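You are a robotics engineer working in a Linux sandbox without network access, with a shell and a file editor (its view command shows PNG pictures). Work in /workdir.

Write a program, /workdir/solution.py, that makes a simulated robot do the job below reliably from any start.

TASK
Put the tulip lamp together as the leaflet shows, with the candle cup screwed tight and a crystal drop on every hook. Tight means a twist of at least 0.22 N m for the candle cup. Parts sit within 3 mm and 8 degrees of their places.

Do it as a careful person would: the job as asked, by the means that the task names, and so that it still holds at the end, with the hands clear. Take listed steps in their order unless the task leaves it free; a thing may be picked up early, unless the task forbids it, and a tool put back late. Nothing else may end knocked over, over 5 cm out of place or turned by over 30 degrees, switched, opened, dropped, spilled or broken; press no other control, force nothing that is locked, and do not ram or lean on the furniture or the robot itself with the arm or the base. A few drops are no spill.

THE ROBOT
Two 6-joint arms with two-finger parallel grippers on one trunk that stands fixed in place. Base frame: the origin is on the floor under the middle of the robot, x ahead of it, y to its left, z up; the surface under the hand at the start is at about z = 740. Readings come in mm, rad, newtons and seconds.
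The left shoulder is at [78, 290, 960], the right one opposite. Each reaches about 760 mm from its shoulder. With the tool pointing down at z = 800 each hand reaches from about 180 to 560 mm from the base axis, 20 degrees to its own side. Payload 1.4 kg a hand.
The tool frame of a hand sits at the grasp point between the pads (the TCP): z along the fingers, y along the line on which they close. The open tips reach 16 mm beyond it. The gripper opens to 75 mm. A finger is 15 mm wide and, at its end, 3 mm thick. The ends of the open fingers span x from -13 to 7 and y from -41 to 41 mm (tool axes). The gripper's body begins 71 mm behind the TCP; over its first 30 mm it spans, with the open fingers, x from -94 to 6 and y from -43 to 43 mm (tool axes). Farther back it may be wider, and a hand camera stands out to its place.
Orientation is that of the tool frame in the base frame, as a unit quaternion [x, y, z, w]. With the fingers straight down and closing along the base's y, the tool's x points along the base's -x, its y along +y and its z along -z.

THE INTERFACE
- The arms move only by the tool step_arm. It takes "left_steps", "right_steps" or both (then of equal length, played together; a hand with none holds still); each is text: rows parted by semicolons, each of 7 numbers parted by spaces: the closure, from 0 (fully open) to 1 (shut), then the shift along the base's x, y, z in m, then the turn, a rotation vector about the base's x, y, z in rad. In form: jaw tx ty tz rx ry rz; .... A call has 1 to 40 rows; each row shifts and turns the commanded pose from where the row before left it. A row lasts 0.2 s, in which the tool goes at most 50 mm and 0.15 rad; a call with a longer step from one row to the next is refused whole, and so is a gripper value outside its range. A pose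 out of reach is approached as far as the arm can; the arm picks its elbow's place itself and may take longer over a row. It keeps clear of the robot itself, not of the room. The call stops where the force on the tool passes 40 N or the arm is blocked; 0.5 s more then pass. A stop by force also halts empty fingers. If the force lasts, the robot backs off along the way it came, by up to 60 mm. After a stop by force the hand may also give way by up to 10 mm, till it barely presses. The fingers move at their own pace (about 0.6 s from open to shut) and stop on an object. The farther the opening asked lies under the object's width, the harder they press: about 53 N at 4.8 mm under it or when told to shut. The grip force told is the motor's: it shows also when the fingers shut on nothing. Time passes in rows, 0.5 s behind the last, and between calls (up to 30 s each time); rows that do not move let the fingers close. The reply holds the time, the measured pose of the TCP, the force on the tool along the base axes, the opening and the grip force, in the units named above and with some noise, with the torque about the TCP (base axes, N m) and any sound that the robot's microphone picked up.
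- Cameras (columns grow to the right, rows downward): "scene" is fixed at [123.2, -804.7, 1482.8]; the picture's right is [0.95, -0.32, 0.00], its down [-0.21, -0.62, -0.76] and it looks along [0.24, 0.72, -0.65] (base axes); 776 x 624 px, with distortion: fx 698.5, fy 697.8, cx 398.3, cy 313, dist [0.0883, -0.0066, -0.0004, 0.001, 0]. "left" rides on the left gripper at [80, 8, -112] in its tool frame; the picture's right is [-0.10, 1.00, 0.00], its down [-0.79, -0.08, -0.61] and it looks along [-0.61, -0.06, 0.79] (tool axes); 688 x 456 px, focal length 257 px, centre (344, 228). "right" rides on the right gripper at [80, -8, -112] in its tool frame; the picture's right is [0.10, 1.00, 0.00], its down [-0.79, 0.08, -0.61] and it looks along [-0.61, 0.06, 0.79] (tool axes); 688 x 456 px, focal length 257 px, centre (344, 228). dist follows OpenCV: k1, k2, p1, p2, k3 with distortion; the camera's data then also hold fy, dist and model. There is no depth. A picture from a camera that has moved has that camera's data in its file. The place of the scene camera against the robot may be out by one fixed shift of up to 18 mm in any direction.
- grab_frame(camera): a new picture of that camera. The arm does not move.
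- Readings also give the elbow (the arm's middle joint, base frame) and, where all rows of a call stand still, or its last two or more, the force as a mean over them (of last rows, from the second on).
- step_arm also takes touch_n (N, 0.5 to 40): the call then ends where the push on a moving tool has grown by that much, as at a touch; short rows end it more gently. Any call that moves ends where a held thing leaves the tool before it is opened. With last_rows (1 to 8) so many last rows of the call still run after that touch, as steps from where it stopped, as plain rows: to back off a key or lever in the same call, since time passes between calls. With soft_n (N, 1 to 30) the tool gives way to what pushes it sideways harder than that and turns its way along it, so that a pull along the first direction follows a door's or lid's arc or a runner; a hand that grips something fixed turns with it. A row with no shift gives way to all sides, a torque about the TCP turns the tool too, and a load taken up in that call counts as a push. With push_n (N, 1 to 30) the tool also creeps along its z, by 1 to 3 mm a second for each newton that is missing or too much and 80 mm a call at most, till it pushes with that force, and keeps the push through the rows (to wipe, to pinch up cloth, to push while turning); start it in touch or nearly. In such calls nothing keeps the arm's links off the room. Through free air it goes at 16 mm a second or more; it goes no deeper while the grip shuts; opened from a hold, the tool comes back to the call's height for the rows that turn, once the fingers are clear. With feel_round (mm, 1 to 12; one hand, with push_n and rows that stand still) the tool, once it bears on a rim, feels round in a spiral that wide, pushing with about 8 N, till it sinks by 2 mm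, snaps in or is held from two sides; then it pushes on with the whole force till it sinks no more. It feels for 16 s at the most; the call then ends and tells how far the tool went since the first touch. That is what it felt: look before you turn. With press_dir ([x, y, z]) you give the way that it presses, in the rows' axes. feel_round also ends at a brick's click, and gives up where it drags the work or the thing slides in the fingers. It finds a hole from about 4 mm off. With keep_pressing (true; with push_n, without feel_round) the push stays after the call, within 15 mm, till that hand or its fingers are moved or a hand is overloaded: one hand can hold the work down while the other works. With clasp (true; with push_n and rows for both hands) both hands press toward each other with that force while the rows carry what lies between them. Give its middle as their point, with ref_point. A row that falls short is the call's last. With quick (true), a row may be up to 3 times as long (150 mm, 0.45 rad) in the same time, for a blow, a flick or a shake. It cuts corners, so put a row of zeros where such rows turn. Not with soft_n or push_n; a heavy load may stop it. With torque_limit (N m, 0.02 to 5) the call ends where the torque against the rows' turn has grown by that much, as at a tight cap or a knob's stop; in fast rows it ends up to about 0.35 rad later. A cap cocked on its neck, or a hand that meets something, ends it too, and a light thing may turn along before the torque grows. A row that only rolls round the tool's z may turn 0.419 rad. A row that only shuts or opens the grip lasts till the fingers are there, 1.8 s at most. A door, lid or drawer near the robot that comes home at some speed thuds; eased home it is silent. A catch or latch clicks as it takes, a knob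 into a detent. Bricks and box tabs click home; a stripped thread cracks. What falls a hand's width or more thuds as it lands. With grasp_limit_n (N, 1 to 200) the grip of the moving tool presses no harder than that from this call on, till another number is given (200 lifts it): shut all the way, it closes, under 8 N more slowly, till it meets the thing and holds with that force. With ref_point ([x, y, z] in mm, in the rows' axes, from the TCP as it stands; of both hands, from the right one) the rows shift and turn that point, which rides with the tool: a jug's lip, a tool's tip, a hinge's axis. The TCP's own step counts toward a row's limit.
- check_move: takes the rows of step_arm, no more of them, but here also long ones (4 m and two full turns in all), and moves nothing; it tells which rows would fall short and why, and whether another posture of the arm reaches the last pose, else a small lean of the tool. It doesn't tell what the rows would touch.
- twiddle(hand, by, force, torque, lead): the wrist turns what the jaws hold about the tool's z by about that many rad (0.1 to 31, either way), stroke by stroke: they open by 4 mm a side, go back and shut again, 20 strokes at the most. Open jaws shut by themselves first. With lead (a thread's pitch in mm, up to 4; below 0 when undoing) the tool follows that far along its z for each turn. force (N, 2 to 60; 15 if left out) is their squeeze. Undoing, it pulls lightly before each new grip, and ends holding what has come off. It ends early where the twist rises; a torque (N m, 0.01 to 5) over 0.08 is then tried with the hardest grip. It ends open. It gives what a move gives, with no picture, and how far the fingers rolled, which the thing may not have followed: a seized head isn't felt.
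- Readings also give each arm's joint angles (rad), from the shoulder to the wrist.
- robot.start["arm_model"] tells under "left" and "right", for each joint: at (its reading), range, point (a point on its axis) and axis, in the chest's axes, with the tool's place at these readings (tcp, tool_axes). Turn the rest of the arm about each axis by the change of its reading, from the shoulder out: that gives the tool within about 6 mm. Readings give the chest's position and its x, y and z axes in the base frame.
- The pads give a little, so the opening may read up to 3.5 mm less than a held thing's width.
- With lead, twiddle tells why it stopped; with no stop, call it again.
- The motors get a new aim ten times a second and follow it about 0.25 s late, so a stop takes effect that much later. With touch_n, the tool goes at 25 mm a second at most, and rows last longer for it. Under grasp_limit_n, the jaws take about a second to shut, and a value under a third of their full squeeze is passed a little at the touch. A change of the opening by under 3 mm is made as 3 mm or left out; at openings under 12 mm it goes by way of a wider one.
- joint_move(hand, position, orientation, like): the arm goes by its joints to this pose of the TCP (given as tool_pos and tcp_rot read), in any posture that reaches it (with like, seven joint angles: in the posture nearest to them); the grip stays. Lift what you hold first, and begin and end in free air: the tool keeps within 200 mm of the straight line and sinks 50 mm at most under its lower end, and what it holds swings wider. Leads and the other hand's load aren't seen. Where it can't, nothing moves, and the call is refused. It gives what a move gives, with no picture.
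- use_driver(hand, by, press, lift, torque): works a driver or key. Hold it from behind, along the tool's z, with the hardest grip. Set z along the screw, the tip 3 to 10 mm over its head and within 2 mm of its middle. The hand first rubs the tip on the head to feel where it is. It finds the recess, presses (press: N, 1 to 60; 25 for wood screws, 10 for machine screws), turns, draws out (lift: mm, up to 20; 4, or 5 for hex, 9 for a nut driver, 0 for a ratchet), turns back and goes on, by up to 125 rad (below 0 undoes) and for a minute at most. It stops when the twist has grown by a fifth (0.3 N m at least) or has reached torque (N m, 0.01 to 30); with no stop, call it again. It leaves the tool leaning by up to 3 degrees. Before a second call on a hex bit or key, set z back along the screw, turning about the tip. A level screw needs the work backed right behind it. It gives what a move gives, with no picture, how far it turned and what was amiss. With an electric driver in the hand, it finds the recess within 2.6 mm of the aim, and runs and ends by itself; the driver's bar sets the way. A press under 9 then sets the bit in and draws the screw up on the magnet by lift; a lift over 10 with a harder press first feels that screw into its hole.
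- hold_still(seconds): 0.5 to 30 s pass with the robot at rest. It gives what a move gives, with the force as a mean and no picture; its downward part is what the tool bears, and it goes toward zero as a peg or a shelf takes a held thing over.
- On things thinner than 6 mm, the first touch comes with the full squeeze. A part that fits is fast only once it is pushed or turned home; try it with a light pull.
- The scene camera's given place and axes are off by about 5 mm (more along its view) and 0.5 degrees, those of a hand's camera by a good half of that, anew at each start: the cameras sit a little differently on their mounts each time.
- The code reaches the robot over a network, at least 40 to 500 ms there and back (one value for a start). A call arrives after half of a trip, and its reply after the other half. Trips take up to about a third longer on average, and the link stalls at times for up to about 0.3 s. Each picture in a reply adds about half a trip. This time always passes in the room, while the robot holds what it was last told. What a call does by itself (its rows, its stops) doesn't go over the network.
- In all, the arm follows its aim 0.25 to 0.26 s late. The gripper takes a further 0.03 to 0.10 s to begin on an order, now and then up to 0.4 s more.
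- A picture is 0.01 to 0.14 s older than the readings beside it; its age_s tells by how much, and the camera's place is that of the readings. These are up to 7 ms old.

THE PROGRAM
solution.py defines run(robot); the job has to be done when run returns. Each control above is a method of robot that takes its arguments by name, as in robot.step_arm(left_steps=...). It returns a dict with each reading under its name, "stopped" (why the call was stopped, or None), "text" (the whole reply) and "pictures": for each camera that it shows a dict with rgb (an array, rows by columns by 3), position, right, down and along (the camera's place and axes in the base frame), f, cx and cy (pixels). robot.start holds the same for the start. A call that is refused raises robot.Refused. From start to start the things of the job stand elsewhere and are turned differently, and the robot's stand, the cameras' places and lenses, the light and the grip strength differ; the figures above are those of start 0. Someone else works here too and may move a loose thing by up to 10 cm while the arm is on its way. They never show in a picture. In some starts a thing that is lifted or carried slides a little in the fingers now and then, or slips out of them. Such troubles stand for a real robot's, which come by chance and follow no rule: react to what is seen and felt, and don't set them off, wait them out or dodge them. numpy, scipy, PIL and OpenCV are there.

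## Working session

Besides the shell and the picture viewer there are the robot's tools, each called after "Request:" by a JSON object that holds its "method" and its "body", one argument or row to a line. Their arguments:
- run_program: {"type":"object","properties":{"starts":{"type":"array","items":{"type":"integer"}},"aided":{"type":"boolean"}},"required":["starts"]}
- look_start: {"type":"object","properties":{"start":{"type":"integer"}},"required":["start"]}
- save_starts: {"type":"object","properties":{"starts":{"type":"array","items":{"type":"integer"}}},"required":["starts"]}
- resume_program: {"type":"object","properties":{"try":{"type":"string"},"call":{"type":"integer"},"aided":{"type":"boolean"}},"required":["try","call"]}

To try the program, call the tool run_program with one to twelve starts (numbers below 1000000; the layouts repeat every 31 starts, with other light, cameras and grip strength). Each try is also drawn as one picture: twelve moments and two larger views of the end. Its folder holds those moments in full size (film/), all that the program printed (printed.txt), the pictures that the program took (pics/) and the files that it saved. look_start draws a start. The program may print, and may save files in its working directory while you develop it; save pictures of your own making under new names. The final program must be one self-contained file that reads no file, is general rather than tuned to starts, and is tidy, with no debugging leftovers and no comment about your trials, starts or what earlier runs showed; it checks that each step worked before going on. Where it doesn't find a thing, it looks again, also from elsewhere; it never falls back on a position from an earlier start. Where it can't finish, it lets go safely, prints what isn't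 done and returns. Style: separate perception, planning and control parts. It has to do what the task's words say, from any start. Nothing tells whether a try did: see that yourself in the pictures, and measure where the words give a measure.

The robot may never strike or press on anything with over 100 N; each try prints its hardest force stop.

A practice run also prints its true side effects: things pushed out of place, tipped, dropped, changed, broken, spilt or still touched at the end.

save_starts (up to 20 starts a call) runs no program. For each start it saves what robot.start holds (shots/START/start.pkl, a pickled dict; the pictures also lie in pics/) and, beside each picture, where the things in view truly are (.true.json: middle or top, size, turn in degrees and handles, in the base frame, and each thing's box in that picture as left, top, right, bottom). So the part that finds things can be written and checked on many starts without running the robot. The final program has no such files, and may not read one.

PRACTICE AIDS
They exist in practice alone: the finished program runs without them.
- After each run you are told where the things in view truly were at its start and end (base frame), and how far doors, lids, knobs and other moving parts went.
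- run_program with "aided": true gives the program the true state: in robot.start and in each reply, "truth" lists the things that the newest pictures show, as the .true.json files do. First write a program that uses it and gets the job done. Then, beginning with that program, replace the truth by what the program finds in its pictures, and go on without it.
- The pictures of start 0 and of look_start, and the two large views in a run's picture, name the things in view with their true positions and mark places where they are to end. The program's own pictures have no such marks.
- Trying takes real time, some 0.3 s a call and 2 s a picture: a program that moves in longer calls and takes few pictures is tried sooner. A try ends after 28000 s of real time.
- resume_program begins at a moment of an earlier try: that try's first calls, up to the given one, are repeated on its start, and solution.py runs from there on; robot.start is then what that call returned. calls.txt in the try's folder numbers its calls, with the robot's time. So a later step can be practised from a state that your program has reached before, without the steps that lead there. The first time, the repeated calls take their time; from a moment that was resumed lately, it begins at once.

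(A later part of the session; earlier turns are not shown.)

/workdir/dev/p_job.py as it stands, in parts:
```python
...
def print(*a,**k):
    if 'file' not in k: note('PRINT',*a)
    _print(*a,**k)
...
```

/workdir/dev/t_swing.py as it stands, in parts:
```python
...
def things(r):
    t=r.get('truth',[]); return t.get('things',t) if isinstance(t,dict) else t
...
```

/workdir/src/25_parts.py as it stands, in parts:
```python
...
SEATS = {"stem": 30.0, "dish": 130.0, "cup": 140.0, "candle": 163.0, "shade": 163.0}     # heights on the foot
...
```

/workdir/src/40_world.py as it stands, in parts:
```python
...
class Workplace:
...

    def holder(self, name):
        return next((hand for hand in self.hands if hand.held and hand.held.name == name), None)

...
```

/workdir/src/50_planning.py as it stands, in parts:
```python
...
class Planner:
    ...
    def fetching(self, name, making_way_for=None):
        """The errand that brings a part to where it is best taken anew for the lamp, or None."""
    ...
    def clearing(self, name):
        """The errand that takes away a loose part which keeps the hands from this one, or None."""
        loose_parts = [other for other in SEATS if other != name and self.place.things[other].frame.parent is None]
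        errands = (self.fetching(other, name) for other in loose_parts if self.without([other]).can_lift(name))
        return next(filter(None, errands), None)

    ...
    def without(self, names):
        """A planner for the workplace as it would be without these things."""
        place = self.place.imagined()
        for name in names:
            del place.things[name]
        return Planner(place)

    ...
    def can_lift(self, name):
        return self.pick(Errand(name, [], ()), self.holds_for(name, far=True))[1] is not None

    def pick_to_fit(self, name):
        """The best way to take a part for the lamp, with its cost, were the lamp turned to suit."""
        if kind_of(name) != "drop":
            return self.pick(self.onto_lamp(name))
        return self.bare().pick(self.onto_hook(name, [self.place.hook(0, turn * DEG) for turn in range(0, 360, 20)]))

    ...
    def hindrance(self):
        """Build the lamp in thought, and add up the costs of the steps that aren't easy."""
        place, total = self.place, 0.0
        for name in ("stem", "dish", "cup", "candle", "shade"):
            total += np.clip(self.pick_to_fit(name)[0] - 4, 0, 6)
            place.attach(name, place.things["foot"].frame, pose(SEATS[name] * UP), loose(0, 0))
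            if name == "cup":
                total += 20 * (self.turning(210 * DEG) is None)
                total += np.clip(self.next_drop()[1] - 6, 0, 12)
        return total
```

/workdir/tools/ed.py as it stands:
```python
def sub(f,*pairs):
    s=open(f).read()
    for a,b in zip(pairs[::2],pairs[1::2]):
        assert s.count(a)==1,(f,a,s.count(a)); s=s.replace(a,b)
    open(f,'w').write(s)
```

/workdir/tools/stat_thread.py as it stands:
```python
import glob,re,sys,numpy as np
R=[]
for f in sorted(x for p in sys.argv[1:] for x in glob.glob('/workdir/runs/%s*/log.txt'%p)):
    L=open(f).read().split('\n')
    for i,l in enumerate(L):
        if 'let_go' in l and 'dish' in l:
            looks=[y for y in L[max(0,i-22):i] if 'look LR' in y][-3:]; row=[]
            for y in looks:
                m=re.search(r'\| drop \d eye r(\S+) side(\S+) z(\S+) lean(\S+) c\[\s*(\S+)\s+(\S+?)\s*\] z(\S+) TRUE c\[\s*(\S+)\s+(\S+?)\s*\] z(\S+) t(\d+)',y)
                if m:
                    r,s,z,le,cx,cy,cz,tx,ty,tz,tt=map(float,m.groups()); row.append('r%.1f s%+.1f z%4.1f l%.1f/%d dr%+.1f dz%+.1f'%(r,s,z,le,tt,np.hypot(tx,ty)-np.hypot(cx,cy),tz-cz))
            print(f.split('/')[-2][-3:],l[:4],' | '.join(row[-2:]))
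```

```bash
cd /workdir && cat > /tmp/e.py <<'E'
import sys; sys.path.insert(0,'tools')
from ed import sub
sub('src/50_planning.py','''        loose_parts = [other for other in SEATS if other != name and self.place.things[other].frame.parent is None]
        errands = (self.fetching(other, name) for other in loose_parts if self.without([other]).can_lift(name))
''','''        errands = (self.fetching(other, name) for other in self.place.loose_parts(name) if self.without([other]).can_lift(name))
''','''            total += np.clip(self.pick_to_fit(name)[0] - 4, 0, 6)
''','''            cost = self.pick_to_fit(name)[0]
            total += np.clip(cost - 4, 0, 6) + 20 * (cost == np.inf and not self.without(place.loose_parts(name)).can_lift(name))
''')
sub('src/40_world.py','''    def holder(self, name):''','''    def loose_parts(self, but_for):
        return [name for name in SEATS if name != but_for and self.things[name].frame.parent is None]

    def holder(self, name):''')
E
python3 /tmp/e.py; grep -n "SEATS" src/25_parts.py; for r in 230 217 247 236 222 225; do echo == $r; grep -n '!!\|PRINT' runs/046_start$r/log.txt | grep PRINT; done; python3 tools/stat_thread.py 046 2>&1 | tail -70
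```

```text
55:SEATS = {"stem": 30.0, "dish": 130.0, "cup": 140.0, "candle": 163.0, "shade": 163.0}     # heights on the foot
57:TOPS = {"stem": ROD_TOP, "dish": ROD_TOP, "cup": ROD_TOP, "candle": SEATS["cup"] + 40, "shade": SEATS["candle"] + 82}
58:ENTRIES = dict(TOPS, shade=SEATS["cup"] + 36)
== 230
179: 165   259s   58c PRINT Trouble: the stem doesn't go on
755: 630  1288s  249c PRINT The lamp is together.
== 217
281: 227   602s  139c PRINT Trouble: the drop 1 has missed its hook
591: 479  1272s  406c PRINT The lamp is together.
== 247
261: 205   432s  103c PRINT Trouble: the drop 3 isn't where it was
578: 460  1048s  373c PRINT Trouble: the shade slipped out
632: 492  1116s  393c PRINT Trouble: the shade isn't where it was put
713: 559  1234s  423c PRINT The lamp is together.
== 236
74:  50   128s  188c PRINT Trouble: the foot slipped out
623: 498  1155s  582c PRINT The lamp is together.
== 222
117:  86   165s   83c PRINT Trouble: the dish slipped out
594: 482  1049s  343c PRINT The lamp is together.
== 225
75:  54   124s   42c PRINT Trouble: the lamp has been moved
610: 491  1183s  261c PRINT The lamp is together.
217  245 r78.8 s+1.2 z10.4 l6.7/9 dr+0.7 dz-1.7 | r59.9 s+2.3 z 3.4 l7.2/9 dr+0.9 dz-0.8
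217  272 r78.7 s-1.4 z11.3 l0.8/0 dr+0.5 dz+0.1 | r59.9 s+0.5 z 3.7 l0.1/1 dr+0.3 dz+0.6
217  299 r77.6 s+1.5 z11.1 l0.5/0 dr+0.2 dz+1.1 | r58.9 s+0.9 z 4.5 l0.5/0 dr+0.0 dz+0.8
217  349 r78.8 s-0.7 z10.9 l0.7/0 dr+1.3 dz+0.0 | r58.6 s+0.2 z 4.1 l0.7/1 dr+0.6 dz-0.1
217  376 r78.0 s+0.6 z12.5 l0.4/0 dr-0.1 dz-0.5 | r59.1 s+2.8 z 4.9 l0.5/1 dr-0.1 dz+0.0
217  415 r78.6 s+0.1 z10.5 l0.3/0 dr-0.2 dz-0.5 | r58.6 s-0.4 z 3.3 l0.1/0 dr+0.2 dz-0.3
218  208 r77.0 s-1.6 z 8.6 l6.6/7 dr+0.6 dz-0.2 | r58.2 s+2.0 z 3.7 l6.9/7 dr+0.7 dz-0.3
218  236 r77.7 s+1.2 z11.3 l0.7/0 dr+0.3 dz+1.1 | r59.5 s+0.1 z 2.4 l0.3/0 dr+0.1 dz+1.0
218  275 r78.6 s+0.9 z10.9 l0.5/0 dr-0.5 dz+0.3 | r59.1 s+1.1 z 2.6 l0.4/0 dr+0.0 dz+0.6
218  314 r79.2 s+1.4 z10.3 l0.6/1 dr-0.2 dz+0.0 | r59.6 s+1.5 z 3.4 l0.2/0 dr-1.2 dz+0.9
218  352 r77.1 s-0.8 z10.2 l0.4/0 dr+0.4 dz+0.3 | r57.9 s-0.7 z 1.6 l0.6/0 dr-0.3 dz+1.0
218  391 r79.0 s+1.3 z11.0 l0.3/0 dr-1.3 dz+0.9 | r58.6 s-0.0 z 3.7 l0.2/0 dr-1.0 dz+1.1
222  237 r76.4 s-3.6 z12.4 l0.4/0 dr+0.1 dz-0.6 | r58.1 s-2.0 z 4.0 l0.3/1 dr+0.4 dz-0.2
222  269 r78.4 s-4.3 z 4.6 l0.4/1 dr-0.5 dz+0.2 | r58.3 s-0.5 z-0.3 l0.3/0 dr+0.1 dz+0.2
222  297 r80.3 s+4.0 z 7.7 l0.8/1 dr-0.2 dz-0.1 | r58.0 s+1.9 z 5.4 l0.3/1 dr+0.5 dz+0.3
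222  337 r77.6 s+0.9 z12.6 l0.1/1 dr+0.4 dz-0.5 | r58.5 s-2.5 z 5.3 l0.4/1 dr+0.6 dz-0.4
222  369 r77.7 s-2.2 z 8.2 l0.4/0 dr+0.3 dz-0.5 | r57.1 s-2.1 z 5.0 l0.4/1 dr+0.9 dz-0.4
222  396 r79.1 s+4.0 z 8.8 l0.6/1 dr-1.1 dz-0.1 | r59.2 s+1.0 z 3.2 l0.8/1 dr-0.8 dz+0.4
225  219 r77.0 s+0.7 z12.7 l0.1/0 dr+0.5 dz+0.7 | r60.0 s+1.4 z 2.7 l0.3/0 dr+0.4 dz+0.7
225  258 r77.6 s-0.3 z11.8 l6.9/8 dr+0.2 dz-1.1 | r59.0 s+0.5 z 3.4 l7.0/8 dr+0.8 dz-0.6
225  300 r76.7 s+1.1 z13.7 l0.4/0 dr+0.9 dz+0.2 | r59.1 s-0.9 z 3.3 l0.4/0 dr+1.3 dz-0.3
225  340 r77.6 s+0.3 z13.5 l0.4/0 dr-0.4 dz-0.5 | r57.6 s+0.9 z 4.7 l0.2/1 dr-0.5 dz+0.2
225  378 r78.2 s+0.8 z11.3 l0.3/0 dr-0.6 dz-0.4 | r59.6 s-0.3 z 2.7 l0.4/0 dr+0.0 dz+0.1
225  418 r78.3 s+1.8 z11.2 l0.5/0 dr+0.3 dz-0.4 | r59.2 s-0.2 z 2.1 l0.2/0 dr+0.7 dz-0.3
229  211 r77.5 s-1.5 z10.2 l0.6/1 dr+0.2 dz+0.7 | r58.0 s-3.0 z 3.9 l0.3/0 dr+0.3 dz+1.0
229  238 r76.5 s-1.2 z10.2 l0.2/1 dr+0.5 dz+0.2 | r58.2 s-1.5 z 3.2 l0.1/1 dr+0.5 dz+0.1
229  267 r78.7 s-1.8 z10.8 l0.5/0 dr+0.2 dz+0.8 | r59.1 s-1.7 z 3.6 l0.5/1 dr+0.4 dz+0.0
229  294 r82.7 s+3.9 z14.5 l0.9/1 dr-0.5 dz+0.9 | r60.2 s+1.9 z 3.9 l0.6/1 dr-0.3 dz+0.6
229  334 r77.9 s+1.1 z11.7 l0.3/0 dr+0.4 dz+0.5 | r58.3 s+1.0 z 4.0 l0.3/1 dr-0.4 dz+0.2
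229  360 r80.1 s+1.1 z12.8 l0.4/1 dr+0.4 dz+0.5 | r59.9 s+1.7 z 6.4 l0.6/1 dr-0.0 dz+0.0
230  348 r76.9 s+0.8 z13.2 l0.9/1 dr-1.5 dz+1.9 | r59.8 s+3.6 z 3.3 l0.2/0 dr-1.6 dz+0.8
230  389 r77.5 s+2.7 z13.1 l0.4/0 dr+0.2 dz+1.9 | r59.7 s+3.6 z 3.3 l0.2/0 dr-0.2 dz+1.7
230  428 r77.2 s+2.3 z12.6 l0.3/1 dr+0.2 dz+1.3 | r58.3 s+0.6 z 3.8 l0.2/1 dr+0.1 dz+1.2
230  469 r78.0 s+4.1 z11.5 l0.4/0 dr+0.5 dz+1.7 | r59.1 s+2.5 z 3.2 l0.3/0 dr+0.2 dz+2.0
230  511 r79.0 s+3.9 z10.0 l0.7/1 dr+0.2 dz+1.0 | r58.4 s+1.6 z 4.0 l0.6/1 dr+0.6 dz+0.9
230  552 r79.1 s+3.3 z11.8 l0.5/0 dr-1.0 dz+1.0 | r59.2 s+1.8 z 3.7 l0.3/1 dr-0.8 dz+1.2
231  194 r80.4 s-1.1 z11.7 l0.4/0 dr+0.3 dz+0.9 | r59.0 s-1.4 z 3.2 l0.3/0 dr+0.2 dz+0.2
231  232 r75.7 s-1.1 z10.9 l0.4/1 dr+0.3 dz+0.2 | r57.8 s+0.4 z 3.7 l0.1/1 dr+0.5 dz+0.3
231  269 r76.7 s+0.4 z11.4 l0.2/0 dr+0.0 dz+0.5 | r59.1 s-1.4 z 3.1 l0.6/1 dr+0.1 dz-0.2
231  296 r76.1 s-0.3 z13.8 l0.2/1 dr-0.0 dz+0.1 | r58.1 s+1.1 z 5.3 l0.5/1 dr-0.2 dz-0.3
231  335 r77.6 s+0.2 z11.2 l0.5/0 dr+0.4 dz-0.2 | r58.0 s-0.8 z 2.2 l0.3/1 dr+0.3 dz-0.1
231  378 r76.8 s+0.6 z12.0 l0.4/0 dr+0.2 dz+0.0 | r57.2 s-0.3 z 4.6 l0.4/0 dr+0.5 dz+0.5
236  244 r78.3 s-2.6 z11.2 l0.3/0 dr+0.4 dz+0.6 | r59.7 s-1.5 z 3.0 l0.3/1 dr+0.5 dz+0.7
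236  271 r77.4 s+0.7 z13.3 l0.3/0 dr+0.5 dz+0.0 | r59.1 s-1.6 z 3.1 l0.6/1 dr+0.6 dz+0.1
236  310 r77.8 s-1.7 z10.0 l0.1/0 dr-0.2 dz+0.1 | r59.1 s-3.2 z 2.8 l0.5/1 dr+0.1 dz+0.3
236  337 r75.5 s-0.5 z12.8 l0.5/1 dr+0.3 dz+0.3 | r57.3 s+1.7 z 4.3 l0.8/1 dr+0.3 dz-0.2
236  377 r77.7 s-1.6 z12.9 l0.1/1 dr+0.8 dz+0.0 | r59.3 s-1.7 z 2.7 l0.3/0 dr+0.7 dz+0.2
236  403 r77.1 s+0.3 z12.2 l0.3/0 dr+0.1 dz-0.2 | r57.9 s+0.3 z 4.2 l0.4/0 dr+0.3 dz-0.1
247  239 r76.2 s-1.2 z13.8 l0.2/0 dr+0.8 dz+0.7 | r60.1 s+0.6 z 2.5 l0.4/1 dr+0.7 dz+0.9
247  280 r77.5 s-2.8 z10.7 l0.5/1 dr+0.4 dz-0.5 | r60.0 s+0.4 z 3.1 l0.2/1 dr+0.0 dz+0.2
247  321 r78.1 s-2.1 z11.1 l0.4/0 dr-0.0 dz+0.0 | r59.6 s-2.8 z 3.4 l0.3/0 dr+0.1 dz-0.4
247  347 r76.6 s+1.0 z13.5 l0.3/1 dr+0.8 dz-0.2 | r57.6 s+1.1 z 4.3 l0.4/1 dr+0.4 dz+0.0
247  387 r79.6 s-1.5 z10.7 l0.5/0 dr+0.4 dz+0.1 | r60.1 s-2.5 z 2.6 l0.3/0 dr+0.9 dz+0.1
247  414 r75.7 s-2.7 z10.4 l0.2/1 dr+0.4 dz-0.9 | r60.6 s-0.7 z 2.9 l0.3/0 dr+0.4 dz-0.4
```

```bash
cd /workdir && W=230 tools/lg 046_start217 1000 | awk '$1>=212 && $1<=246' ; echo; W=230 tools/lg 046_start230 1000 | awk '$1>=62 && $1<=200' | grep -v "follow L\|follow R" | cut -c1-200
```

```text
 212   570s  133c    look L ra:73/824 le:15/24 dr1:74/191 dr2:70/227 dr6:72/153 | cup[ -0.2   0.7 139.4] lean0.1 TRUE c[0. 0.] z140.0 t0 ft0
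 213   573s  133c    follow L miss[-0.8  1.4 -0.5] q[ 0 -6 13 -7 -2 -4] F[0 3 0] 
 213   573s  133c    trim L 1.30
 215   577s  133c   follow L miss[1.8 0.5 1.8] q[-3 -4  3 -3 -1 -1] F[ 0  0 -1] 
 216   577s  134c   look L ra:71/738 dr1:74/248 dr2:73/247 dr4:81/153 | drop 1 eye r357.4 side119.9 z-29.2 lean0.7 c[ -99.3 -343.3] z34.7 TRUE c[-104. -341.] z34.0 t1 ft0
 217   586s  135c  follow L miss[-1.9  3.1 -1.6] q[-2 -7  7 10  1 -4] F[-1  1  1] 
 217   586s  135c  watch L arr Way1.2
 218   591s  136c   follow R miss[-1.2  0.1 -0.9] q[ 4  1 -1  7  6  6] F[-1  0  0] 
 220   591s  137c  look LR fo:52/855 sh:79/193 di:51/213 ra:70/879 le:63/151 st:69/189 dr1:70/293 dr3:77/227 dr6:66/205 ho:52/76 | drop 1 eye r90.8 side3.1 z12.8 lean7.3 c[-87.2   5.1] z76.1 TRUE c[-88.   6.] z75.0 t8 ft0
 221   595s  137c  follow L miss[ 0.8 -0.8  4.2] q[  2 -12  -2   4   4   2] F[0 0 0] 
 223   595s  138c  look LR fo:50/871 sh:80/195 di:49/231 ra:69/886 st:71/176 dr1:71/299 dr3:75/227 dr6:66/205 ho:52/88 | drop 1 eye r77.7 side-0.2 z7.4 lean6.5 c[-74.3   7.8] z70.5 TRUE c[-75.   8.] z70.0 t7 ft0
 224   599s  138c  trim L 0.64
 225   602s  138c  follow L miss[ 3.1 -1.   5.8] q[ 0 -9 -4 -5  7  0] F[-1  1  0] 
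 227   602s  139c  look LR fo:49/882 sh:81/168 di:49/228 ra:73/903 st:68/153 dr1:71/300 dr3:81/242 dr6:64/206 ho:60/95 | drop 1 eye r61.2 side-0.1 z-2.9 lean5.9 c[-58.2   6.3] z60.2 TRUE c[-59.   7.] z59.0 t7 ft0
 227   602s  139c  !! hang the drop 1 has missed its hook
 227   602s  139c PRINT Trouble: the drop 1 has missed its hook
 227   602s  139c recover drop 1
 227   602s  139c  back_out
 228   607s  139c   follow L miss[-1.   0.6  1.6] q[ -1 -12   3   8  -4  -2] F[ 1  0 -2] 
 231   608s  139c  look LR fo:53/848 sh:80/201 di:53/213 ra:70/880 le:64/154 st:71/164 dr1:71/297 dr3:77/226 dr6:63/205 ho:56/80 | drop 1 eye r90.0 side-1.4 z10.0 lean5.7 c[-86.7  10.3] z73.1 TRUE c[-88.  11.] z72.0 t7 ft0
 231   608s  139c  seek foot
 234   608s  143c   relocate foot True [453.  67. 740.]
 234   608s  144c hang drop 1
 234   608s  144c  pick_up drop 1
 235   619s  145c  follow L miss[-0.4  1.1 -0.4] q[ 0 -3  1  7  4  1] F[0 0 0] 
 235   619s  145c  watch L arr Way1.2
 237   619s  146c  look LR fo:54/827 sh:77/197 di:54/207 ra:70/873 le:58/157 st:71/169 dr1:72/295 dr3:76/224 dr6:66/205 ho:58/76 | drop 1 eye r91.2 side0.9 z12.2 lean6.9 c[-87.5   7. ] z75.6 TRUE c[-89.   8.] z74.0 t9 ft0
 238   623s  146c  follow L miss[ 1.1 -0.1  1.2] q[ 0 -1 -4  3  4 -5] F[-1  0  0] 
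 240   623s  147c  look LR fo:51/823 sh:76/200 di:51/214 ra:71/875 le:64/164 st:70/168 dr1:73/297 dr3:79/224 dr6:67/205 ho:55/76 | drop 1 eye r78.8 side1.2 z10.4 lean6.7 c[-75.3   5.7] z73.7 TRUE c[-76.   6.] z72.0 t9 ft0
 241   627s  147c  trim L 0.67
 242   630s  147c  follow L miss[ 1.1  1.2 -0.7] q[-3  3 -1  0  3  1] F[-1  1  0] 
 244   630s  147c  look LR fo:49/834 sh:84/160 di:50/231 ra:72/891 le:63/154 st:68/155 dr1:71/288 dr3:77/240 dr6:64/206 ho:58/89 | drop 1 eye r59.9 side2.3 z3.4 lean7.2 c[-56.2   3.1] z66.8 TRUE c[-57.   4.] z66.0 t9 ft0
 245   634s  147c  follow L miss[-1.2  1.5 -2.2] q[-2 -1  1 12 -2  1] F[-1  1 -1] 
 245   634s  147c  let_go L dish [..6]

  63   144s   43c   look LR sh:57/195 ra:74/218 st:68/261 ho:73/19 | stem[ -1.3   1.6 159.1] lean2.0 TRUE c[3. 3.] z159.0 t2 ft0
  67   150s   43c   trim R 0.40
  69   150s   44c   look LR sh:56/179 ra:77/220 st:68/261 ho:73/19 | stem[  0.    2.  164.2] lean2.0 TRUE c[4. 3.] z164.0 t2 ft0
  72   156s   44c   trim R 0.22
  75   158s   44c   look LR sh:61/191 ra:75/221 st:66/261 ho:72/19 | stem[  0.4   0.2 151. ] lean1.7 TRUE c[5. 2.] z151.0 t2 ft0
  78   163s   45c   look LR sh:60/164 ra:74/221 st:66/260 ho:74/19 | stem[  5.5   5.4 151.3] lean1.5 TRUE c[7. 7.] z152.0 t1 ft0
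  81   166s   45c   look LR sh:60/175 ra:74/222 st:67/265 ho:75/19 | stem[  0.2  -0.5 151.1] lean0.4 TRUE c[3. 3.] z152.0 t1 ft0
  81   166s   45c   trim R 0.49
  84   168s   46c   look LR sh:60/175 ra:74/221 st:66/264 ho:73/19 | stem[  0.3  -0.5 150.9] lean0.5 TRUE c[3. 3.] z152.0 t1 ft0
  87   172s   46c   look LR sh:61/161 ra:72/221 st:66/260 ho:72/19 | stem[  4.6   5.4 151.2] lean1.3 TRUE c[7. 8.] z152.0 t1 ft0
  90   175s   47c   look LR sh:55/174 ra:75/221 st:67/262 ho:71/19 | stem[ -0.2  -0.6 155.7] lean0.4 TRUE c[3. 3.] z157.0 t1 ft0
  94   181s   47c   trim R 0.24
  96   181s   48c   look LR sh:56/178 ra:77/221 st:66/261 ho:66/19 | stem[ -2.7   0.5 154.9] lean0.8 TRUE c[1. 4.] z156.0 t1 ft0
  97   184s   48c   trim R 0.22
  99   184s   48c   look LR sh:56/180 ra:79/221 st:68/262 ho:70/19 | stem[ -2.2   0.1 155.3] lean0.8 TRUE c[1. 4.] z156.0 t1 ft0
  99   184s   48c   trim R 0.30
 102   187s   49c   look LR sh:60/174 ra:78/222 st:62/260 ho:67/19 | stem[ -2.3  -0.1 150.5] lean1.1 TRUE c[1. 3.] z151.0 t1 ft0
 105   191s   49c   look LR ra:74/222 st:64/262 ho:65/19 | stem[  6.2   4.2 151.2] lean1.6 TRUE c[8. 6.] z152.0 t2 ft0
 108   195s   50c   look LR sh:49/151 ra:82/224 st:66/260 ho:65/19 | stem[  1.5  -0.8 156.8] lean0.1 TRUE c[4. 2.] z158.0 t0 ft0
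 113   202s   50c   trim R 1.32
 115   202s   50c   look LR sh:51/151 ra:84/226 st:66/263 ho:65/19 | stem[  3.4   2.3 160.7] lean1.1 TRUE c[6. 5.] z162.0 t1 ft0
 116   205s   51c   trim R 0.37
 118   205s   51c   look LR sh:50/151 ra:82/226 st:65/262 ho:74/19 | stem[  2.8   1.1 159.6] lean0.7 TRUE c[5. 4.] z161.0 t1 ft0
 118   205s   51c   trim R 0.28
 121   208s   52c   look LR sh:63/164 ra:82/226 st:65/260 ho:77/19 | stem[  2.7   0.4 150.4] lean0.2 TRUE c[5. 4.] z152.0 t0 ft0
 124   212s   52c   look LR ra:81/226 st:64/261 ho:73/19 | stem[  5.1   4.  151. ] lean1.9 TRUE c[7. 6.] z152.0 t2 ft0
 127   216s   53c   look LR sh:50/151 ra:78/226 st:67/260 ho:72/19 | stem[  1.4  -1.2 159.9] lean0.2 TRUE c[4. 2.] z161.0 t1 ft0
 130   221s   53c   trim R 0.43
 132   221s   53c   look LR sh:49/151 ra:71/226 st:66/262 ho:71/19 | stem[ -0.5  -0.8 159.1] lean0.6 TRUE c[3. 3.] z160.0 t1 ft0
 133   224s   53c   trim R 0.41
 135   224s   54c   look LR sh:49/151 ra:79/226 st:66/261 ho:70/19 | stem[  1.1  -2.2 159.5] lean0.4 TRUE c[4. 1.] z161.0 t1 ft0
 136   226s   54c   trim R 0.46
 139   229s   54c   look LR sh:60/170 ra:80/227 st:64/261 ho:72/19 | stem[  0.9  -2.5 150.3] lean1.3 TRUE c[4. 2.] z151.0 t2 ft0
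 142   233s   55c   look LR ra:80/227 st:67/262 ho:78/19 | stem[  6.6   3.9 151. ] lean1.7 TRUE c[9. 6.] z152.0 t2 ft0
 145   236s   55c   look LR sh:55/160 ra:80/228 st:63/262 ho:74/19 | stem[  0.3  -1.3 153.3] lean0.6 TRUE c[3. 2.] z154.0 t1 ft0
 149   243s   56c   trim R 0.49
 151   243s   56c   look LR sh:49/151 ra:81/228 st:65/262 ho:72/19 | stem[ -0.9   3.7 156. ] lean0.6 TRUE c[2. 6.] z157.0 t1 ft0
 156   250s   56c   trim R 0.40
 158   250s   57c   look LR sh:50/151 ra:80/228 st:65/261 ho:74/19 | stem[  0.5   2.3 156.4] lean0.5 TRUE c[3. 5.] z158.0 t1 ft0
 159   253s   57c   trim R 0.17
 162   255s   57c   look LR sh:60/156 ra:85/228 st:65/261 ho:70/19 | stem[ -0.6   2.6 150.4] lean0.6 TRUE c[3. 6.] z151.0 t1 ft0
 165   259s   58c   look LR sh:57/162 ra:83/230 st:66/261 ho:72/19 | stem[  7.4   3.3 150.9] lean2.0 TRUE c[9. 5.] z152.0 t2 ft0
 165   259s   58c   !! enter the stem doesn't go on
 165   259s   58c  !! fit the stem doesn't go on
 165   259s   58c PRINT Trouble: the stem doesn't go on
 165   259s   58c recover stem
 165   259s   58c  back_out
 168   262s   58c  look LR sh:50/151 ra:81/230 st:67/259 ho:66/19 | stem[  7.1   3.4 167.3] lean1.7 TRUE c[9. 5.] z168.0 t2 ft0
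 168   262s   58c  seek foot
 172   267s   60c   relocate foot True [476. 228. 740.]
 172   267s   61c fit stem
 172   267s   61c  bring stem
 172   267s   61c   make_handy stem
 172   267s   61c   pick_up stem
 173   272s   61c   watch R [..4] Way0.0
 174   276s   62c  enter stem R 0.35
 176   276s   63c   look LR sh:56/151 ra:79/256 st:61/262 ho:68/17 | stem[  2.1   1.6 170.8] lean0.1 TRUE c[2. 1.] z172.0 t0 ft0
 179   279s   63c   look LR sh:50/153 ra:80/256 st:61/261 ho:71/17 | stem[  2.2   1.  159.5] lean0.4 TRUE c[1. 1.] z160.0 t0 ft0
 180   281s   63c   trim R 0.38
 182   281s   64c   look LR sh:51/153 ra:76/254 st:65/262 ho:74/17 | stem[  0.    0.6 157.8] lean0.0 TRUE c[0. 1.] z159.0 t0 ft0
 182   281s   64c   trim R 0.33
 185   285s   65c   look LR sh:60/176 ra:78/253 st:63/261 ho:64/17 | stem[ -0.3  -0.7 145.7] lean1.1 TRUE c[0. 0.] z146.0 t1 ft0
 186   290s   65c  let_go R foot [..6]
 191   295s   65c  look LR fo:47/385 sh:48/173 st:50/201 ho:72/17 | stem[-0.7  0.7 28.5] lean0.6 TRUE c[0. 0.] z30.0 t0 ft0
 191   295s   65c fit dish
 191   295s   65c  bring dish
 191   295s   65c   make_handy dish
 191   295s   66c    pick_up dish [..8]
 191   295s   66c     approach dish Pick(right,tilt40,az0) [..1]
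 194   303s   67c      look R di:67/204 ho:81/46 | stem[-0.7  0.8 28.4] lean0.7 TRUE c[-1. -1.] z30.0 t0 ft0
 196   307s   67c      look R di:61/199 ho:77/48 | stem[-0.7  0.7 28.4] lean0.7 TRUE c[-1. -1.] z30.0 t0 ft0
 198   311s   67c      trim R 1.49
```

```bash
cd /workdir && W=230 tools/lg 046_start230 1000 | awk '$1>=23 && $1<=63' | grep -v turning | cut -c1-200; grep -n "^8[0-4] " runs/046_start230/calls.txt | cut -c1-100;  python3 dev/ov.py 046_start230 2 2 80 81
```

```text
  23    35s   22c set_foot
  23    35s   35c  pick_up foot
  23    35s   36c   approach foot Pick(right,tilt60,az0) [..1]
  25    71s   36c    follow R miss[3.1 1.7 1.1] q[  3  11 -22   8   2   5] F[-3  0 -1] 
  26    71s   36c    look R fo:51/237 le:54/157
  27    75s   36c    follow R miss[0.8 1.9 0. ] q[  3   6 -12   7   2   2] F[-2 -1  1] 
  28    75s   36c    look R fo:53/276 le:35/163
  29    78s   36c    follow R miss[ 1.3  0.6 -0.1] q[  1  10 -19   7  -1   1] F[0 0 0] 
  29    78s   36c    trim R 0.78
  31    82s   36c   follow R miss[ 1.3 -0.5  3.7] q[ -1 -10  14 -18   0  -1] F[ 0  0 -6] 
  32    82s   37c    search_in_hand INHAND foot False 0.54
  32    82s   37c   look R fo:53/256 le:65/175 | foot[0. 0. 0.] lean0.0 TRUE c[0. 0.] z25.0 t1 ft1
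  32    82s   37c  set_down foot R
  33    92s   37c   follow R miss[ 5.1 -5.   2.3] q[-10  -7   6   0   4   4] F[-2 -2 -6] 
  34    92s   38c   look R fo:66/245 sh:22/82 | foot[0. 0. 0.] lean0.0 TRUE c[0. 0.] z23.0 t1 ft1
  35    95s   38c   follow R miss[ 0.3  0.5 -0.9] q[  1   0   9 -16   3   0] F[ 1  0 -4] 
  36    98s   38c   follow R miss[-3.5 -2.1 -6.1] q[ 0 -2 17  1 -7  0] F[ 1  0 -4] 
  36    98s   38c   let_go R None [..6]
  39   103s   38c    follow R miss[-2.3 -0.9  2.3] q[  1 -12   7  11  -2   1] F[ 0 -1  0] 
  40   103s   38c   look R sh:25/116
  40   103s   38c fit stem
  40   103s   38c  bring stem
  40   103s   38c   make_handy stem
  40   103s   38c   pick_up stem
  40   103s   38c    approach stem Pick(right,tilt60,az0) [..1]
  42   110s   38c     follow R miss[1.  3.  2.1] q[ 3  0 -8  5 -6 -2] F[-3 -1 -1] 
  43   110s   38c     look R le:53/157 ho:75/25
  44   113s   38c     follow R miss[ 0.4  0.5 -0.5] q[ 1  3 -2 -3  3  0] F[0 0 0] 
  45   113s   39c     look R le:66/190 st:52/169 ho:86/23
  46   116s   39c     follow R miss[ 0.  -1.1 -0.2] q[ -1  -3  10 -11   1  -3] F[-1 -1  0] 
  46   116s   39c     trim R 0.99
  48   120s   39c    follow R miss[ 5.7  0.3 15. ] q[ -2 -15  -7 -13  -1   0] F[ 2 -1 -1] 
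  49   120s   39c     search_in_hand INHAND stem False 0.50
  49   120s   39c    look R st:50/161 | stem[ 260.3 -427.9   14.8] lean2.8 TRUE c[ 260. -425.] z15.0 t2 ft0
  50   123s   39c    follow R miss[2.5 0.5 4.5] q[  0   5 -23  10   1   0] F[-2 -1 -3] 
  51   123s   40c     search_in_hand INHAND stem False 0.50
  51   123s   40c    look R st:50/164 | stem[ 258.4 -429.    32.4] lean4.8 TRUE c[ 258. -426.] z33.0 t3 ft0
  52   130s   40c   follow R miss[ 4.9 -1.1  4.9] q[ -6  -3   0 -15   4  -1] F[-2 -3 -2] 
  52   130s   40c   watch R [..4] Way0.0
  53   135s   41c    follow L miss[-0.4 -2.4 -2.9] q[  4   5   7 -10  -4   4] F[0 0 0] 
  53   135s   41c  enter stem R 0.35
  55   135s   42c    search_in_hand INHAND stem False 0.58
  55   135s   42c   look LR sh:51/151 ra:74/217 st:57/256 ho:73/19 | stem[ -9.7  -1.  168. ] lean0.3 TRUE c[-7.  1.] z168.0 t2 ft0
  56   139s   42c   follow R miss[-0.7  3.   2.6] q[ 4  1 -4 -8  1 -1] F[-2 -4 -2] 
  58   139s   43c   look LR sh:59/214 ra:74/217 st:62/249 ho:70/19 | stem[  2.9  -5.3 156. ] lean0.3 TRUE c[ 6. -3.] z156.0 t1 ft0
  61   144s   43c   trim R 0.14
  63   144s   43c   look LR sh:57/195 ra:74/218 st:68/261 ho:73/19 | stem[ -1.3   1.6 159.1] lean2.0 TRUE c[3. 3.] z159.0 t2 ft0
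80:80 165.7 s grab_frame
81:81 166.0 s grab_frame
82:82 168.1 s step_arm
83:83 168.3 s grab_frame
84:84 168.6 s grab_frame
```

View /workdir/view/m.png

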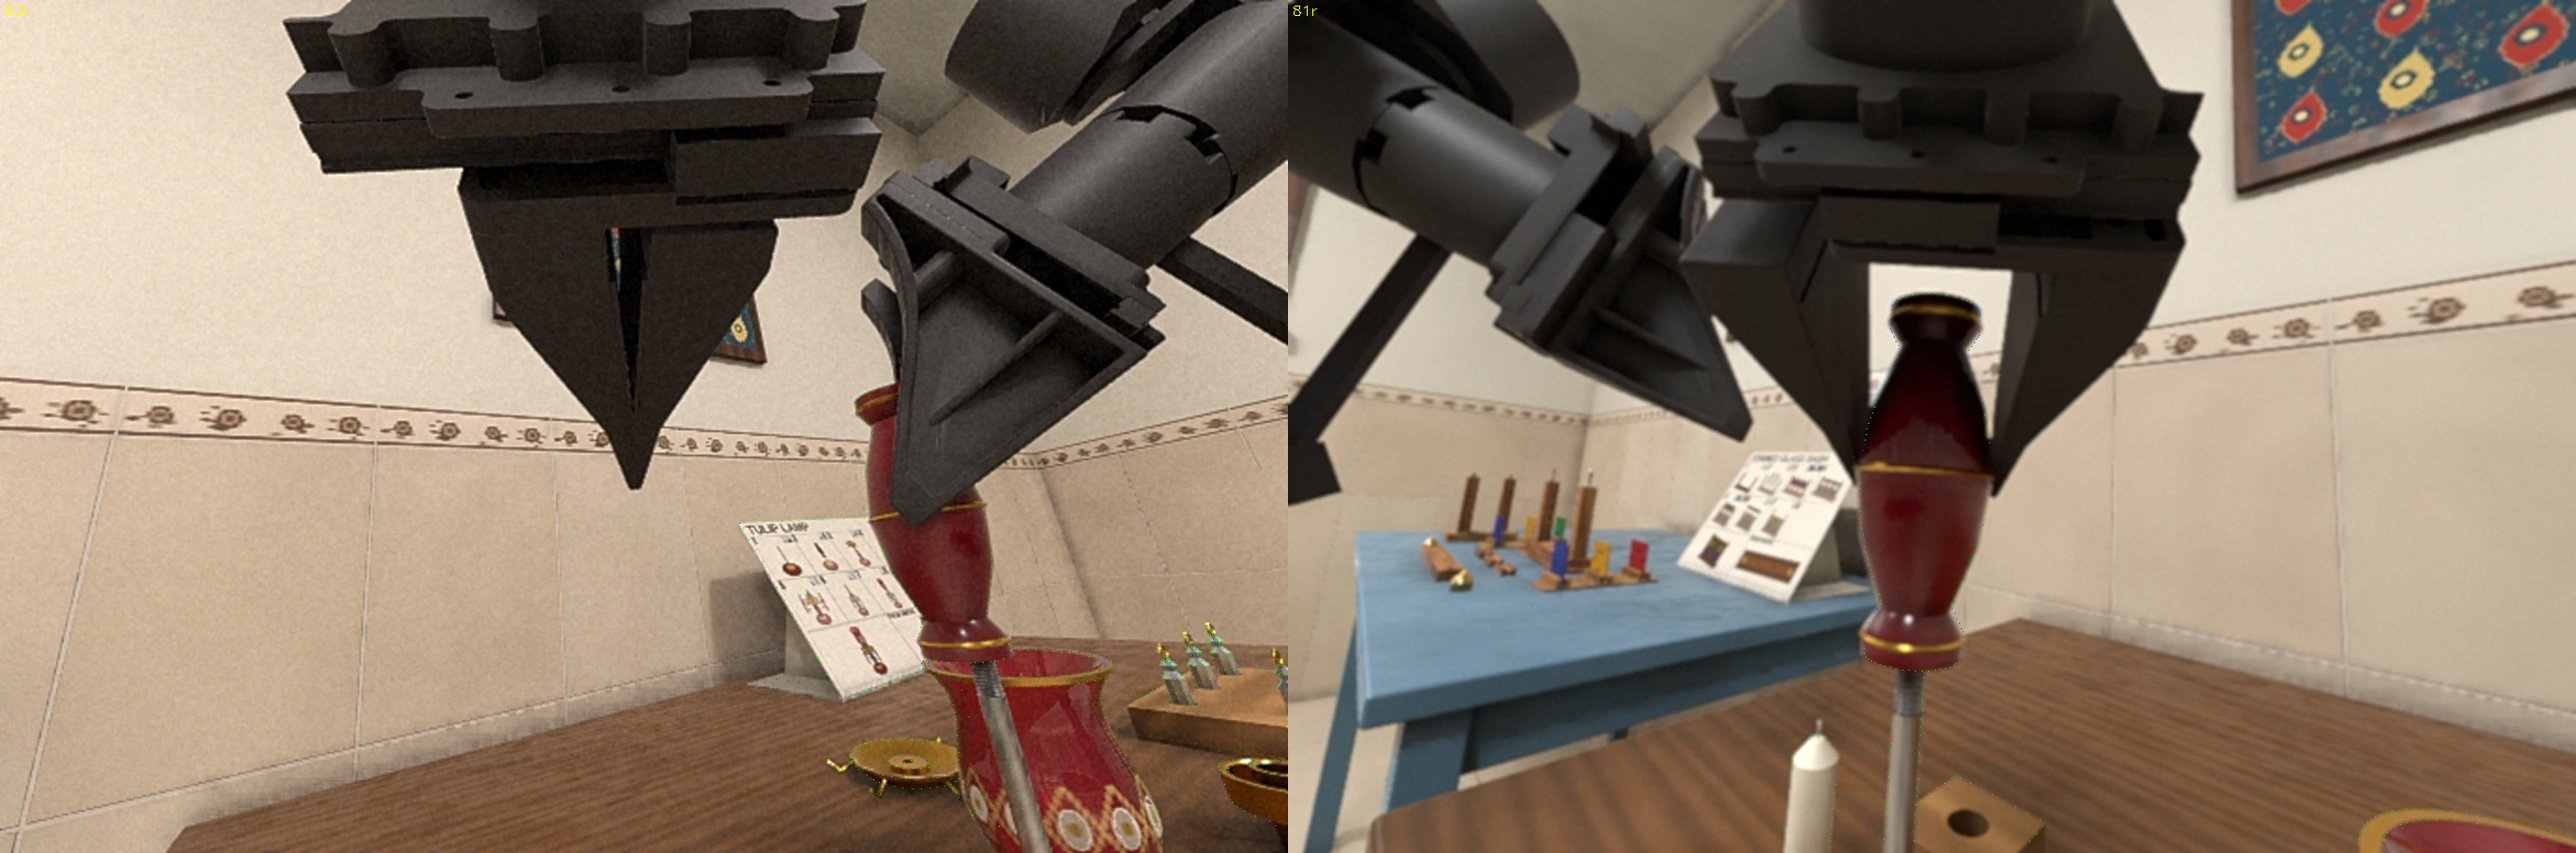

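```bash
cd /workdir && python3 - <<'E'
import cv2
m=cv2.imread('view/m.png'); print(m.shape)
a=m[600:912,950:1200]; b=m[600:912,1376+540:1376+790]
import numpy as np
cv2.imwrite('view/z.png',cv2.resize(np.hstack([a,b]),None,fx=3,fy=3,interpolation=cv2.INTER_NEAREST))
E
cat src/30_vision.py
```

```text
(912, 2752, 3)
# ======================================================================
# Perception: fitting shapes to the edges in pictures
# ======================================================================

class Unknowns:
    """Some numbers to be estimated, scaled so that each is a priori within about 1 of zero."""

    def __init__(self, count):
        self.value = np.zeros(count)


class Belief:
    """A joint Gaussian over the unknowns that outlast a picture."""

    def __init__(self):
        self.unknowns, self.covariance = [], np.zeros((0, 0))


class Frame:
    """An uncertain pose: a mean, relative to a parent, moved by a twist that is linear in unknowns."""

    def __init__(self, mean, spread=(0,) * 6, parent=None, axes=None):
        self.seat(mean, spread, parent, axes)

    def seat(self, mean, spread, parent=None, axes=None):
        """Begin anew from this mean. The spread is of shifts and turns in `axes`, else in its own."""
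        self.mean, self.parent = mean, parent
        self.basis = np.diag(np.asarray(spread, float))[:, np.flatnonzero(spread)]
        if axes is not None:
            self.basis = adjoint(inverse(mean) @ axes) @ self.basis
        self.unknowns = Unknowns(self.basis.shape[1])

    def local(self):
        twist = self.basis @ self.unknowns.value
        return self.mean @ pose(twist[:3], rotation(twist[3:]))

    def world(self):
        return self.local() if self.parent is None else self.parent.world() @ self.local()

    def all_unknowns(self):
        return [self.unknowns] + (self.parent.all_unknowns() if self.parent else [])

    def jacobian(self, columns, count):
        """How the unknowns move the frame, as twists about the origin of the base."""
        J = np.zeros((6, count)) if self.parent is None else self.parent.jacobian(columns, count)
        T = self.world()
        R = T[:3, :3] @ self.local()[:3, :3].T @ self.mean[:3, :3]
        J[:, columns[self.unknowns]] += adjoint(pose(T[:3, 3], R)) @ self.basis
        return J


class Body:
    """A shape at a frame. One that isn't `fitted` only hides others."""

    def __init__(self, name, shape, frame, fitted=True):
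        self.name, self.shape, self.frame, self.fitted = name, shape, frame, fitted


def ramp(x, low, high):
    return np.clip((x - low) / (high - low), 0, 1)


def camera_pose(picture):
    axes = np.transpose([picture["right"], picture["down"], picture["along"]])
    return pose(picture["position"], nearest_rotation(axes))


class View:
    """A picture from an ideal pinhole camera, with a map of each material in it."""

    def __init__(self, picture, frame=None):
        rgb = picture["rgb"]
        self.f, self.centre = picture["f"], np.array([picture["cx"], picture["cy"]])
        if picture.get("dist") is not None:
            given = np.array([[self.f, 0, picture["cx"]], [0, picture.get("fy", self.f), picture["cy"]], [0, 0, 1]])
            ideal = np.array([[self.f, 0, picture["cx"]], [0, self.f, picture["cy"]], [0, 0, 1]])
            rgb = cv2.undistort(rgb, given, np.asarray(picture["dist"], float), None, ideal)
        self.frame = frame or Frame(camera_pose(picture))
        self.rgb = cv2.GaussianBlur(rgb.astype(np.float32), (0, 0), 0.6)
        self.corner = np.array(rgb.shape[1::-1]) - 1
        self.maps = self._materials()
        self.screens = []

    def _materials(self):
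        smooth = cv2.GaussianBlur(self.rgb, (0, 0), 0.5) + 4
        light = smooth.mean(2)
        u, v = np.log(smooth[..., 0] / smooth[..., 1]), np.log(smooth[..., 1] / smooth[..., 2])
        table = (u > 0.24) & (u < 0.6) & (np.abs(v - 1.1 * u) < 0.15) & (light > 20)
        table_light = np.median(light[table]) if table.sum() > 2000 else 60.0
        maps = np.zeros((WALNUT + 1,) + light.shape, np.float32)
        maps[WALNUT] = table
        maps[RED] = ramp(u - v, 0.15, 0.6)
        maps[BRASS] = ramp(v - 1.15 * u, 0.08, 0.4)
        maps[PALE] = ramp(u + v, 0.62, 0.3) * ramp(light / table_light, 0.6, 1.0)
        maps[WAX] = ramp(2 * u - v, 0.25, 0.13) * ramp(v, 0.45, 0.3) * ramp(light / table_light, 0.45, 0.9)
        maps[GLASS] = ramp(u + v, 0.55, 0.15)
        maps[BEECH] = ramp(light / table_light, 0.7, 1.7) * ramp(u + v, 0.4, 0.55) * ramp(np.abs(v - 1.3 * u), 0.3, 0.15)
        maps[BLACK] = ramp(u + v, 0.5, 0.25) * ramp(light / table_light, 1.6, 1.1)
        return maps

    def project(self, points):
        local = apply(inverse(self.frame.world()), points)
        depth = np.maximum(local[..., 2], 1e-3)
        return self.centre + self.f * local[..., :2] / depth[..., None] - 0.5, local[..., 2]

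    def ray(self, pixel):
        T = self.frame.world()
        return T[:3, 3], T[:3, :3] @ np.r_[(pixel + 0.5 - self.centre) / self.f, 1]

    def on_level(self, pixel, z):
        eye, ray = self.ray(pixel)
        return eye + ray * (z - eye[2]) / min(ray[2], -1e-3)

    def visible_outline(self, body, others, spacing=3.0):
        """The part of a body's outline that shows, in its own frame, with pixels and normals."""
        T, eye = body.frame.world(), self.frame.world()[:3, 3]
        local_eye = apply(inverse(T), eye)
        scale = max(np.linalg.norm(local_eye - body.shape.middle), 80) / self.f
        lines = body.shape.outline(local_eye, spacing * scale)
        pixel, depth = self.project(apply(T, lines.point))
        lines = chosen(lines, (depth > 20) & (pixel > 3).all(1) & (pixel < self.corner - 3).all(1))
        world = apply(T, lines.point)
        pixel, depth = self.project(world)
        tangent = unit(self.project(apply(T, lines.point + 0.01 * unit(lines.along)))[0] - pixel)
        normal = np.c_[tangent[:, 1], -tangent[:, 0]]
        outward = self.project(apply(T, lines.point + 0.01 * unit(lines.out)))[0] - pixel
        normal *= np.where((normal * outward).sum(1) < 0, -1, 1)[:, None]
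        shows = ~body.shape.hides(local_eye, lines.point)
        for other in others + self.screens:
            tested, back = shows & (other is not body), inverse(other.frame.world())
            if other.name == "trunk" and tested.any():          # its place is known roughly, but it is grey all over
                tested &= sample(self.maps[GLASS], pixel[None])[0] > 0.5
            if tested.any():
                shows[tested] = ~other.shape.hides(apply(back, eye), apply(back, world[tested]))
        return chosen(lines, shows), pixel[shows], normal[shows], (lines.radius * self.f / depth)[shows]

    def find_edges(self, lines, pixel, normal, half_width, reach):
        """Along each normal, the offset of the edge that best suits the materials, and its strength."""
        pad = 2 * int(np.ceil(half_width.max())) + 6
        steps = np.arange(-2 * reach - pad, 2 * reach + pad + 1) / 2
        track = pixel[:, None] + steps[:, None] * normal[:, None]
        sideways = np.c_[-normal[:, 1], normal[:, 0]][:, None]
        colour = np.mean([sample(self.rgb, track + k * sideways) for k in (-1, 0, 1)], axis=0)
        maps = np.array([sample(m, track) for m in self.maps[:WALNUT]])
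        rows = np.arange(len(pixel))
        inner, outer = maps[lines.inner, rows], maps[lines.outer, rows]
        slope = np.zeros_like(colour)
        slope[:, 1:-1] = colour[:, 2:] - colour[:, :-2]
        light = cv2.blur(colour.mean(2), (13, 1)) + 20

        def at(values, offset):
            index = np.arange(pad, len(steps) - pad) + np.reshape(offset, (-1, 1))
            return values[rows[:, None], index]
        wire = (half_width > 0)[:, None]
        w = np.maximum(np.round(2 * half_width), 2).astype(int)
        step = np.linalg.norm(at(slope, 0), axis=2)
        ridge = np.sqrt(np.maximum(-(at(slope, -w) * at(slope, w)).sum(2), 0))
        response = np.where(wire, ridge, step)
        change = np.maximum(at(inner, -4) - at(inner, 4), at(outer, 4) - at(outer, -4))
        blind = ((lines.inner == lines.outer) | (lines.inner == PLAIN))[:, None]
        suits = np.where(wire, at(inner, 0) - (at(inner, -w - 4) + at(inner, w + 4)) / 3, np.where(blind, 0.4, change))
        unsure = np.where(wire | (lines.inner == GLASS)[:, None], 1, np.minimum(at(inner, -4), at(inner, 4)))
        score = np.sqrt(np.minimum(response / at(light, 0), 0.5)) * (0.12 + 0.2 * unsure + np.maximum(suits, 0))
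        offsets = steps[pad:-pad]
        peaks = np.zeros(response.shape, bool)
        peaks[:, 1:-1] = (response[:, 1:-1] >= response[:, :-2]) & (response[:, 1:-1] > response[:, 2:])
        best = np.clip(np.argmax(peaks * score * np.exp(-0.7 * (offsets / reach) ** 2), 1), 1, len(offsets) - 2)
        a, b, c = (response[rows, best + k] for k in (-1, 0, 1))
        fine = np.clip(0.25 * (a - c) / np.minimum(a - 2 * b + c, -1e-6), -0.25, 0.25)
        return offsets[best] + fine, peaks[rows, best] * ramp(score[rows, best], 0.07, 0.25)


def sample(image, pixels):
    return cv2.remap(image, pixels.astype(np.float32), None, cv2.INTER_LINEAR, borderMode=cv2.BORDER_REPLICATE)


Match = namedtuple("Match", "view body point normal target strength")


class Support(namedtuple("Support", "found total")):
    """How many points of an outline lie on an edge, of how many in sight."""

    def share(self):
        return self.found / max(self.total, 1)

    def weight(self):
        return self.found * self.share()

    def sure(self, share=0.4):
        return self.found >= 12 and self.share() > share

    def doubtful(self):
        return self.total >= 10 and self.share() < 0.25


class Fit:
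    """Moves cameras and bodies, within their priors, till the outlines lie on the pictures' edges."""

    PIXEL_NOISE = 1.0

    def __init__(self, views, bodies, belief=None, earlier=None):
        """With an earlier fit that wasn't committed, this one goes on from the same prior."""
        self.views, self.bodies = views, bodies
        self.belief = belief or Belief()
        frames = [item.frame for view in views for item in [view] + view.screens] + [body.frame for body in bodies]
        self.columns, self.count = {}, 0
        for unknowns in self.belief.unknowns + [u for frame in frames for u in frame.all_unknowns()]:
            if unknowns not in self.columns:
                self.columns[unknowns] = slice(self.count, self.count + len(unknowns.value))
                self.count += len(unknowns.value)
        known = len(self.belief.covariance)
        self.initial = self.values()
        self.prior_mean = np.r_[(earlier or self).initial[:known], np.zeros(self.count - known)]
        self.prior = np.eye(self.count)
        self.prior[:known, :known] = np.linalg.inv(self.belief.covariance)
        self.matches, self.information = [], self.prior

    def values(self):
        return np.concatenate([unknowns.value for unknowns in self.columns])

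    def assign(self, values):
        for unknowns, columns in self.columns.items():
            unknowns.value = values[columns].copy()

    def undo(self):
        self.assign(self.initial)

    def commit(self, lasting):
        """Leave what was learnt about these unknowns in the belief."""
        kept = [unknowns for unknowns in self.columns if unknowns in lasting]
        index = np.concatenate([np.arange(self.count)[self.columns[unknowns]] for unknowns in kept])
        self.belief.unknowns, self.belief.covariance = kept, np.linalg.inv(self.information)[np.ix_(index, index)]

    def run(self, reaches=(8, 5, 3, 2)):
        for reach in reaches:
            self.match(reach)
            for scale in (0.5, 0.3, 0.2):
                self.step(max(scale * reach, 0.5))
        return self

    def match(self, reach):
        self.matches = []
        for view in self.views:
            for body in self.bodies:
                if body.fitted:
                    lines, pixel, normal, half_width = view.visible_outline(body, self.bodies)
                    if len(pixel) >= 4:
                        offset, strength = view.find_edges(lines, pixel, normal, half_width, reach)
                        self.matches.append(Match(view, body, lines.point, normal,
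                                                  pixel + offset[:, None] * normal, strength))

    @staticmethod
    def residuals(match):
        world = apply(match.body.frame.world(), match.point)
        pixel, depth = match.view.project(world)
        return ((pixel - match.target) * match.normal).sum(1), world, pixel, depth

    def step(self, scale):
        H, g = self.prior.copy(), self.prior @ (self.values() - self.prior_mean)
        frames = {item.frame for match in self.matches for item in (match.view, match.body)}
        jacobians = {frame: frame.jacobian(self.columns, self.count) for frame in frames}
        for match in self.matches:
            view = match.view
            error, world, pixel, depth = self.residuals(match)
            weight = match.strength / (1 + (error / scale / 2) ** 2) ** 2 / self.PIXEL_NOISE ** 2
            inward = -((pixel + 0.5 - view.centre) * match.normal).sum(1)
            pull = (np.c_[view.f * match.normal, inward] / depth[:, None]) @ view.frame.world()[:3, :3].T
            rows = np.c_[pull, np.cross(world, pull)]
            J = jacobians[match.body.frame] - jacobians[view.frame]
            used = np.flatnonzero(np.abs(J).any(0))
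            J = J[:, used]
            H[np.ix_(used, used)] += J.T @ (rows.T * weight @ rows) @ J
            g[used] += J.T @ (rows.T @ (weight * error))
        self.assign(self.values() - np.linalg.solve(H, g))
        self.information = H

    def support(self, *bodies, beyond=0.0):
        """The support of the bodies' outlines, as far as they lie beyond a radius."""
        found = total = 0
        for match in self.matches:
            if match.body in bodies:
                counted = np.hypot(*match.point[:, :2].T) >= beyond
                found += (counted * match.strength * (np.abs(self.residuals(match)[0]) < 1.2)).sum()
                total += counted.sum()
        return Support(found, total)
```

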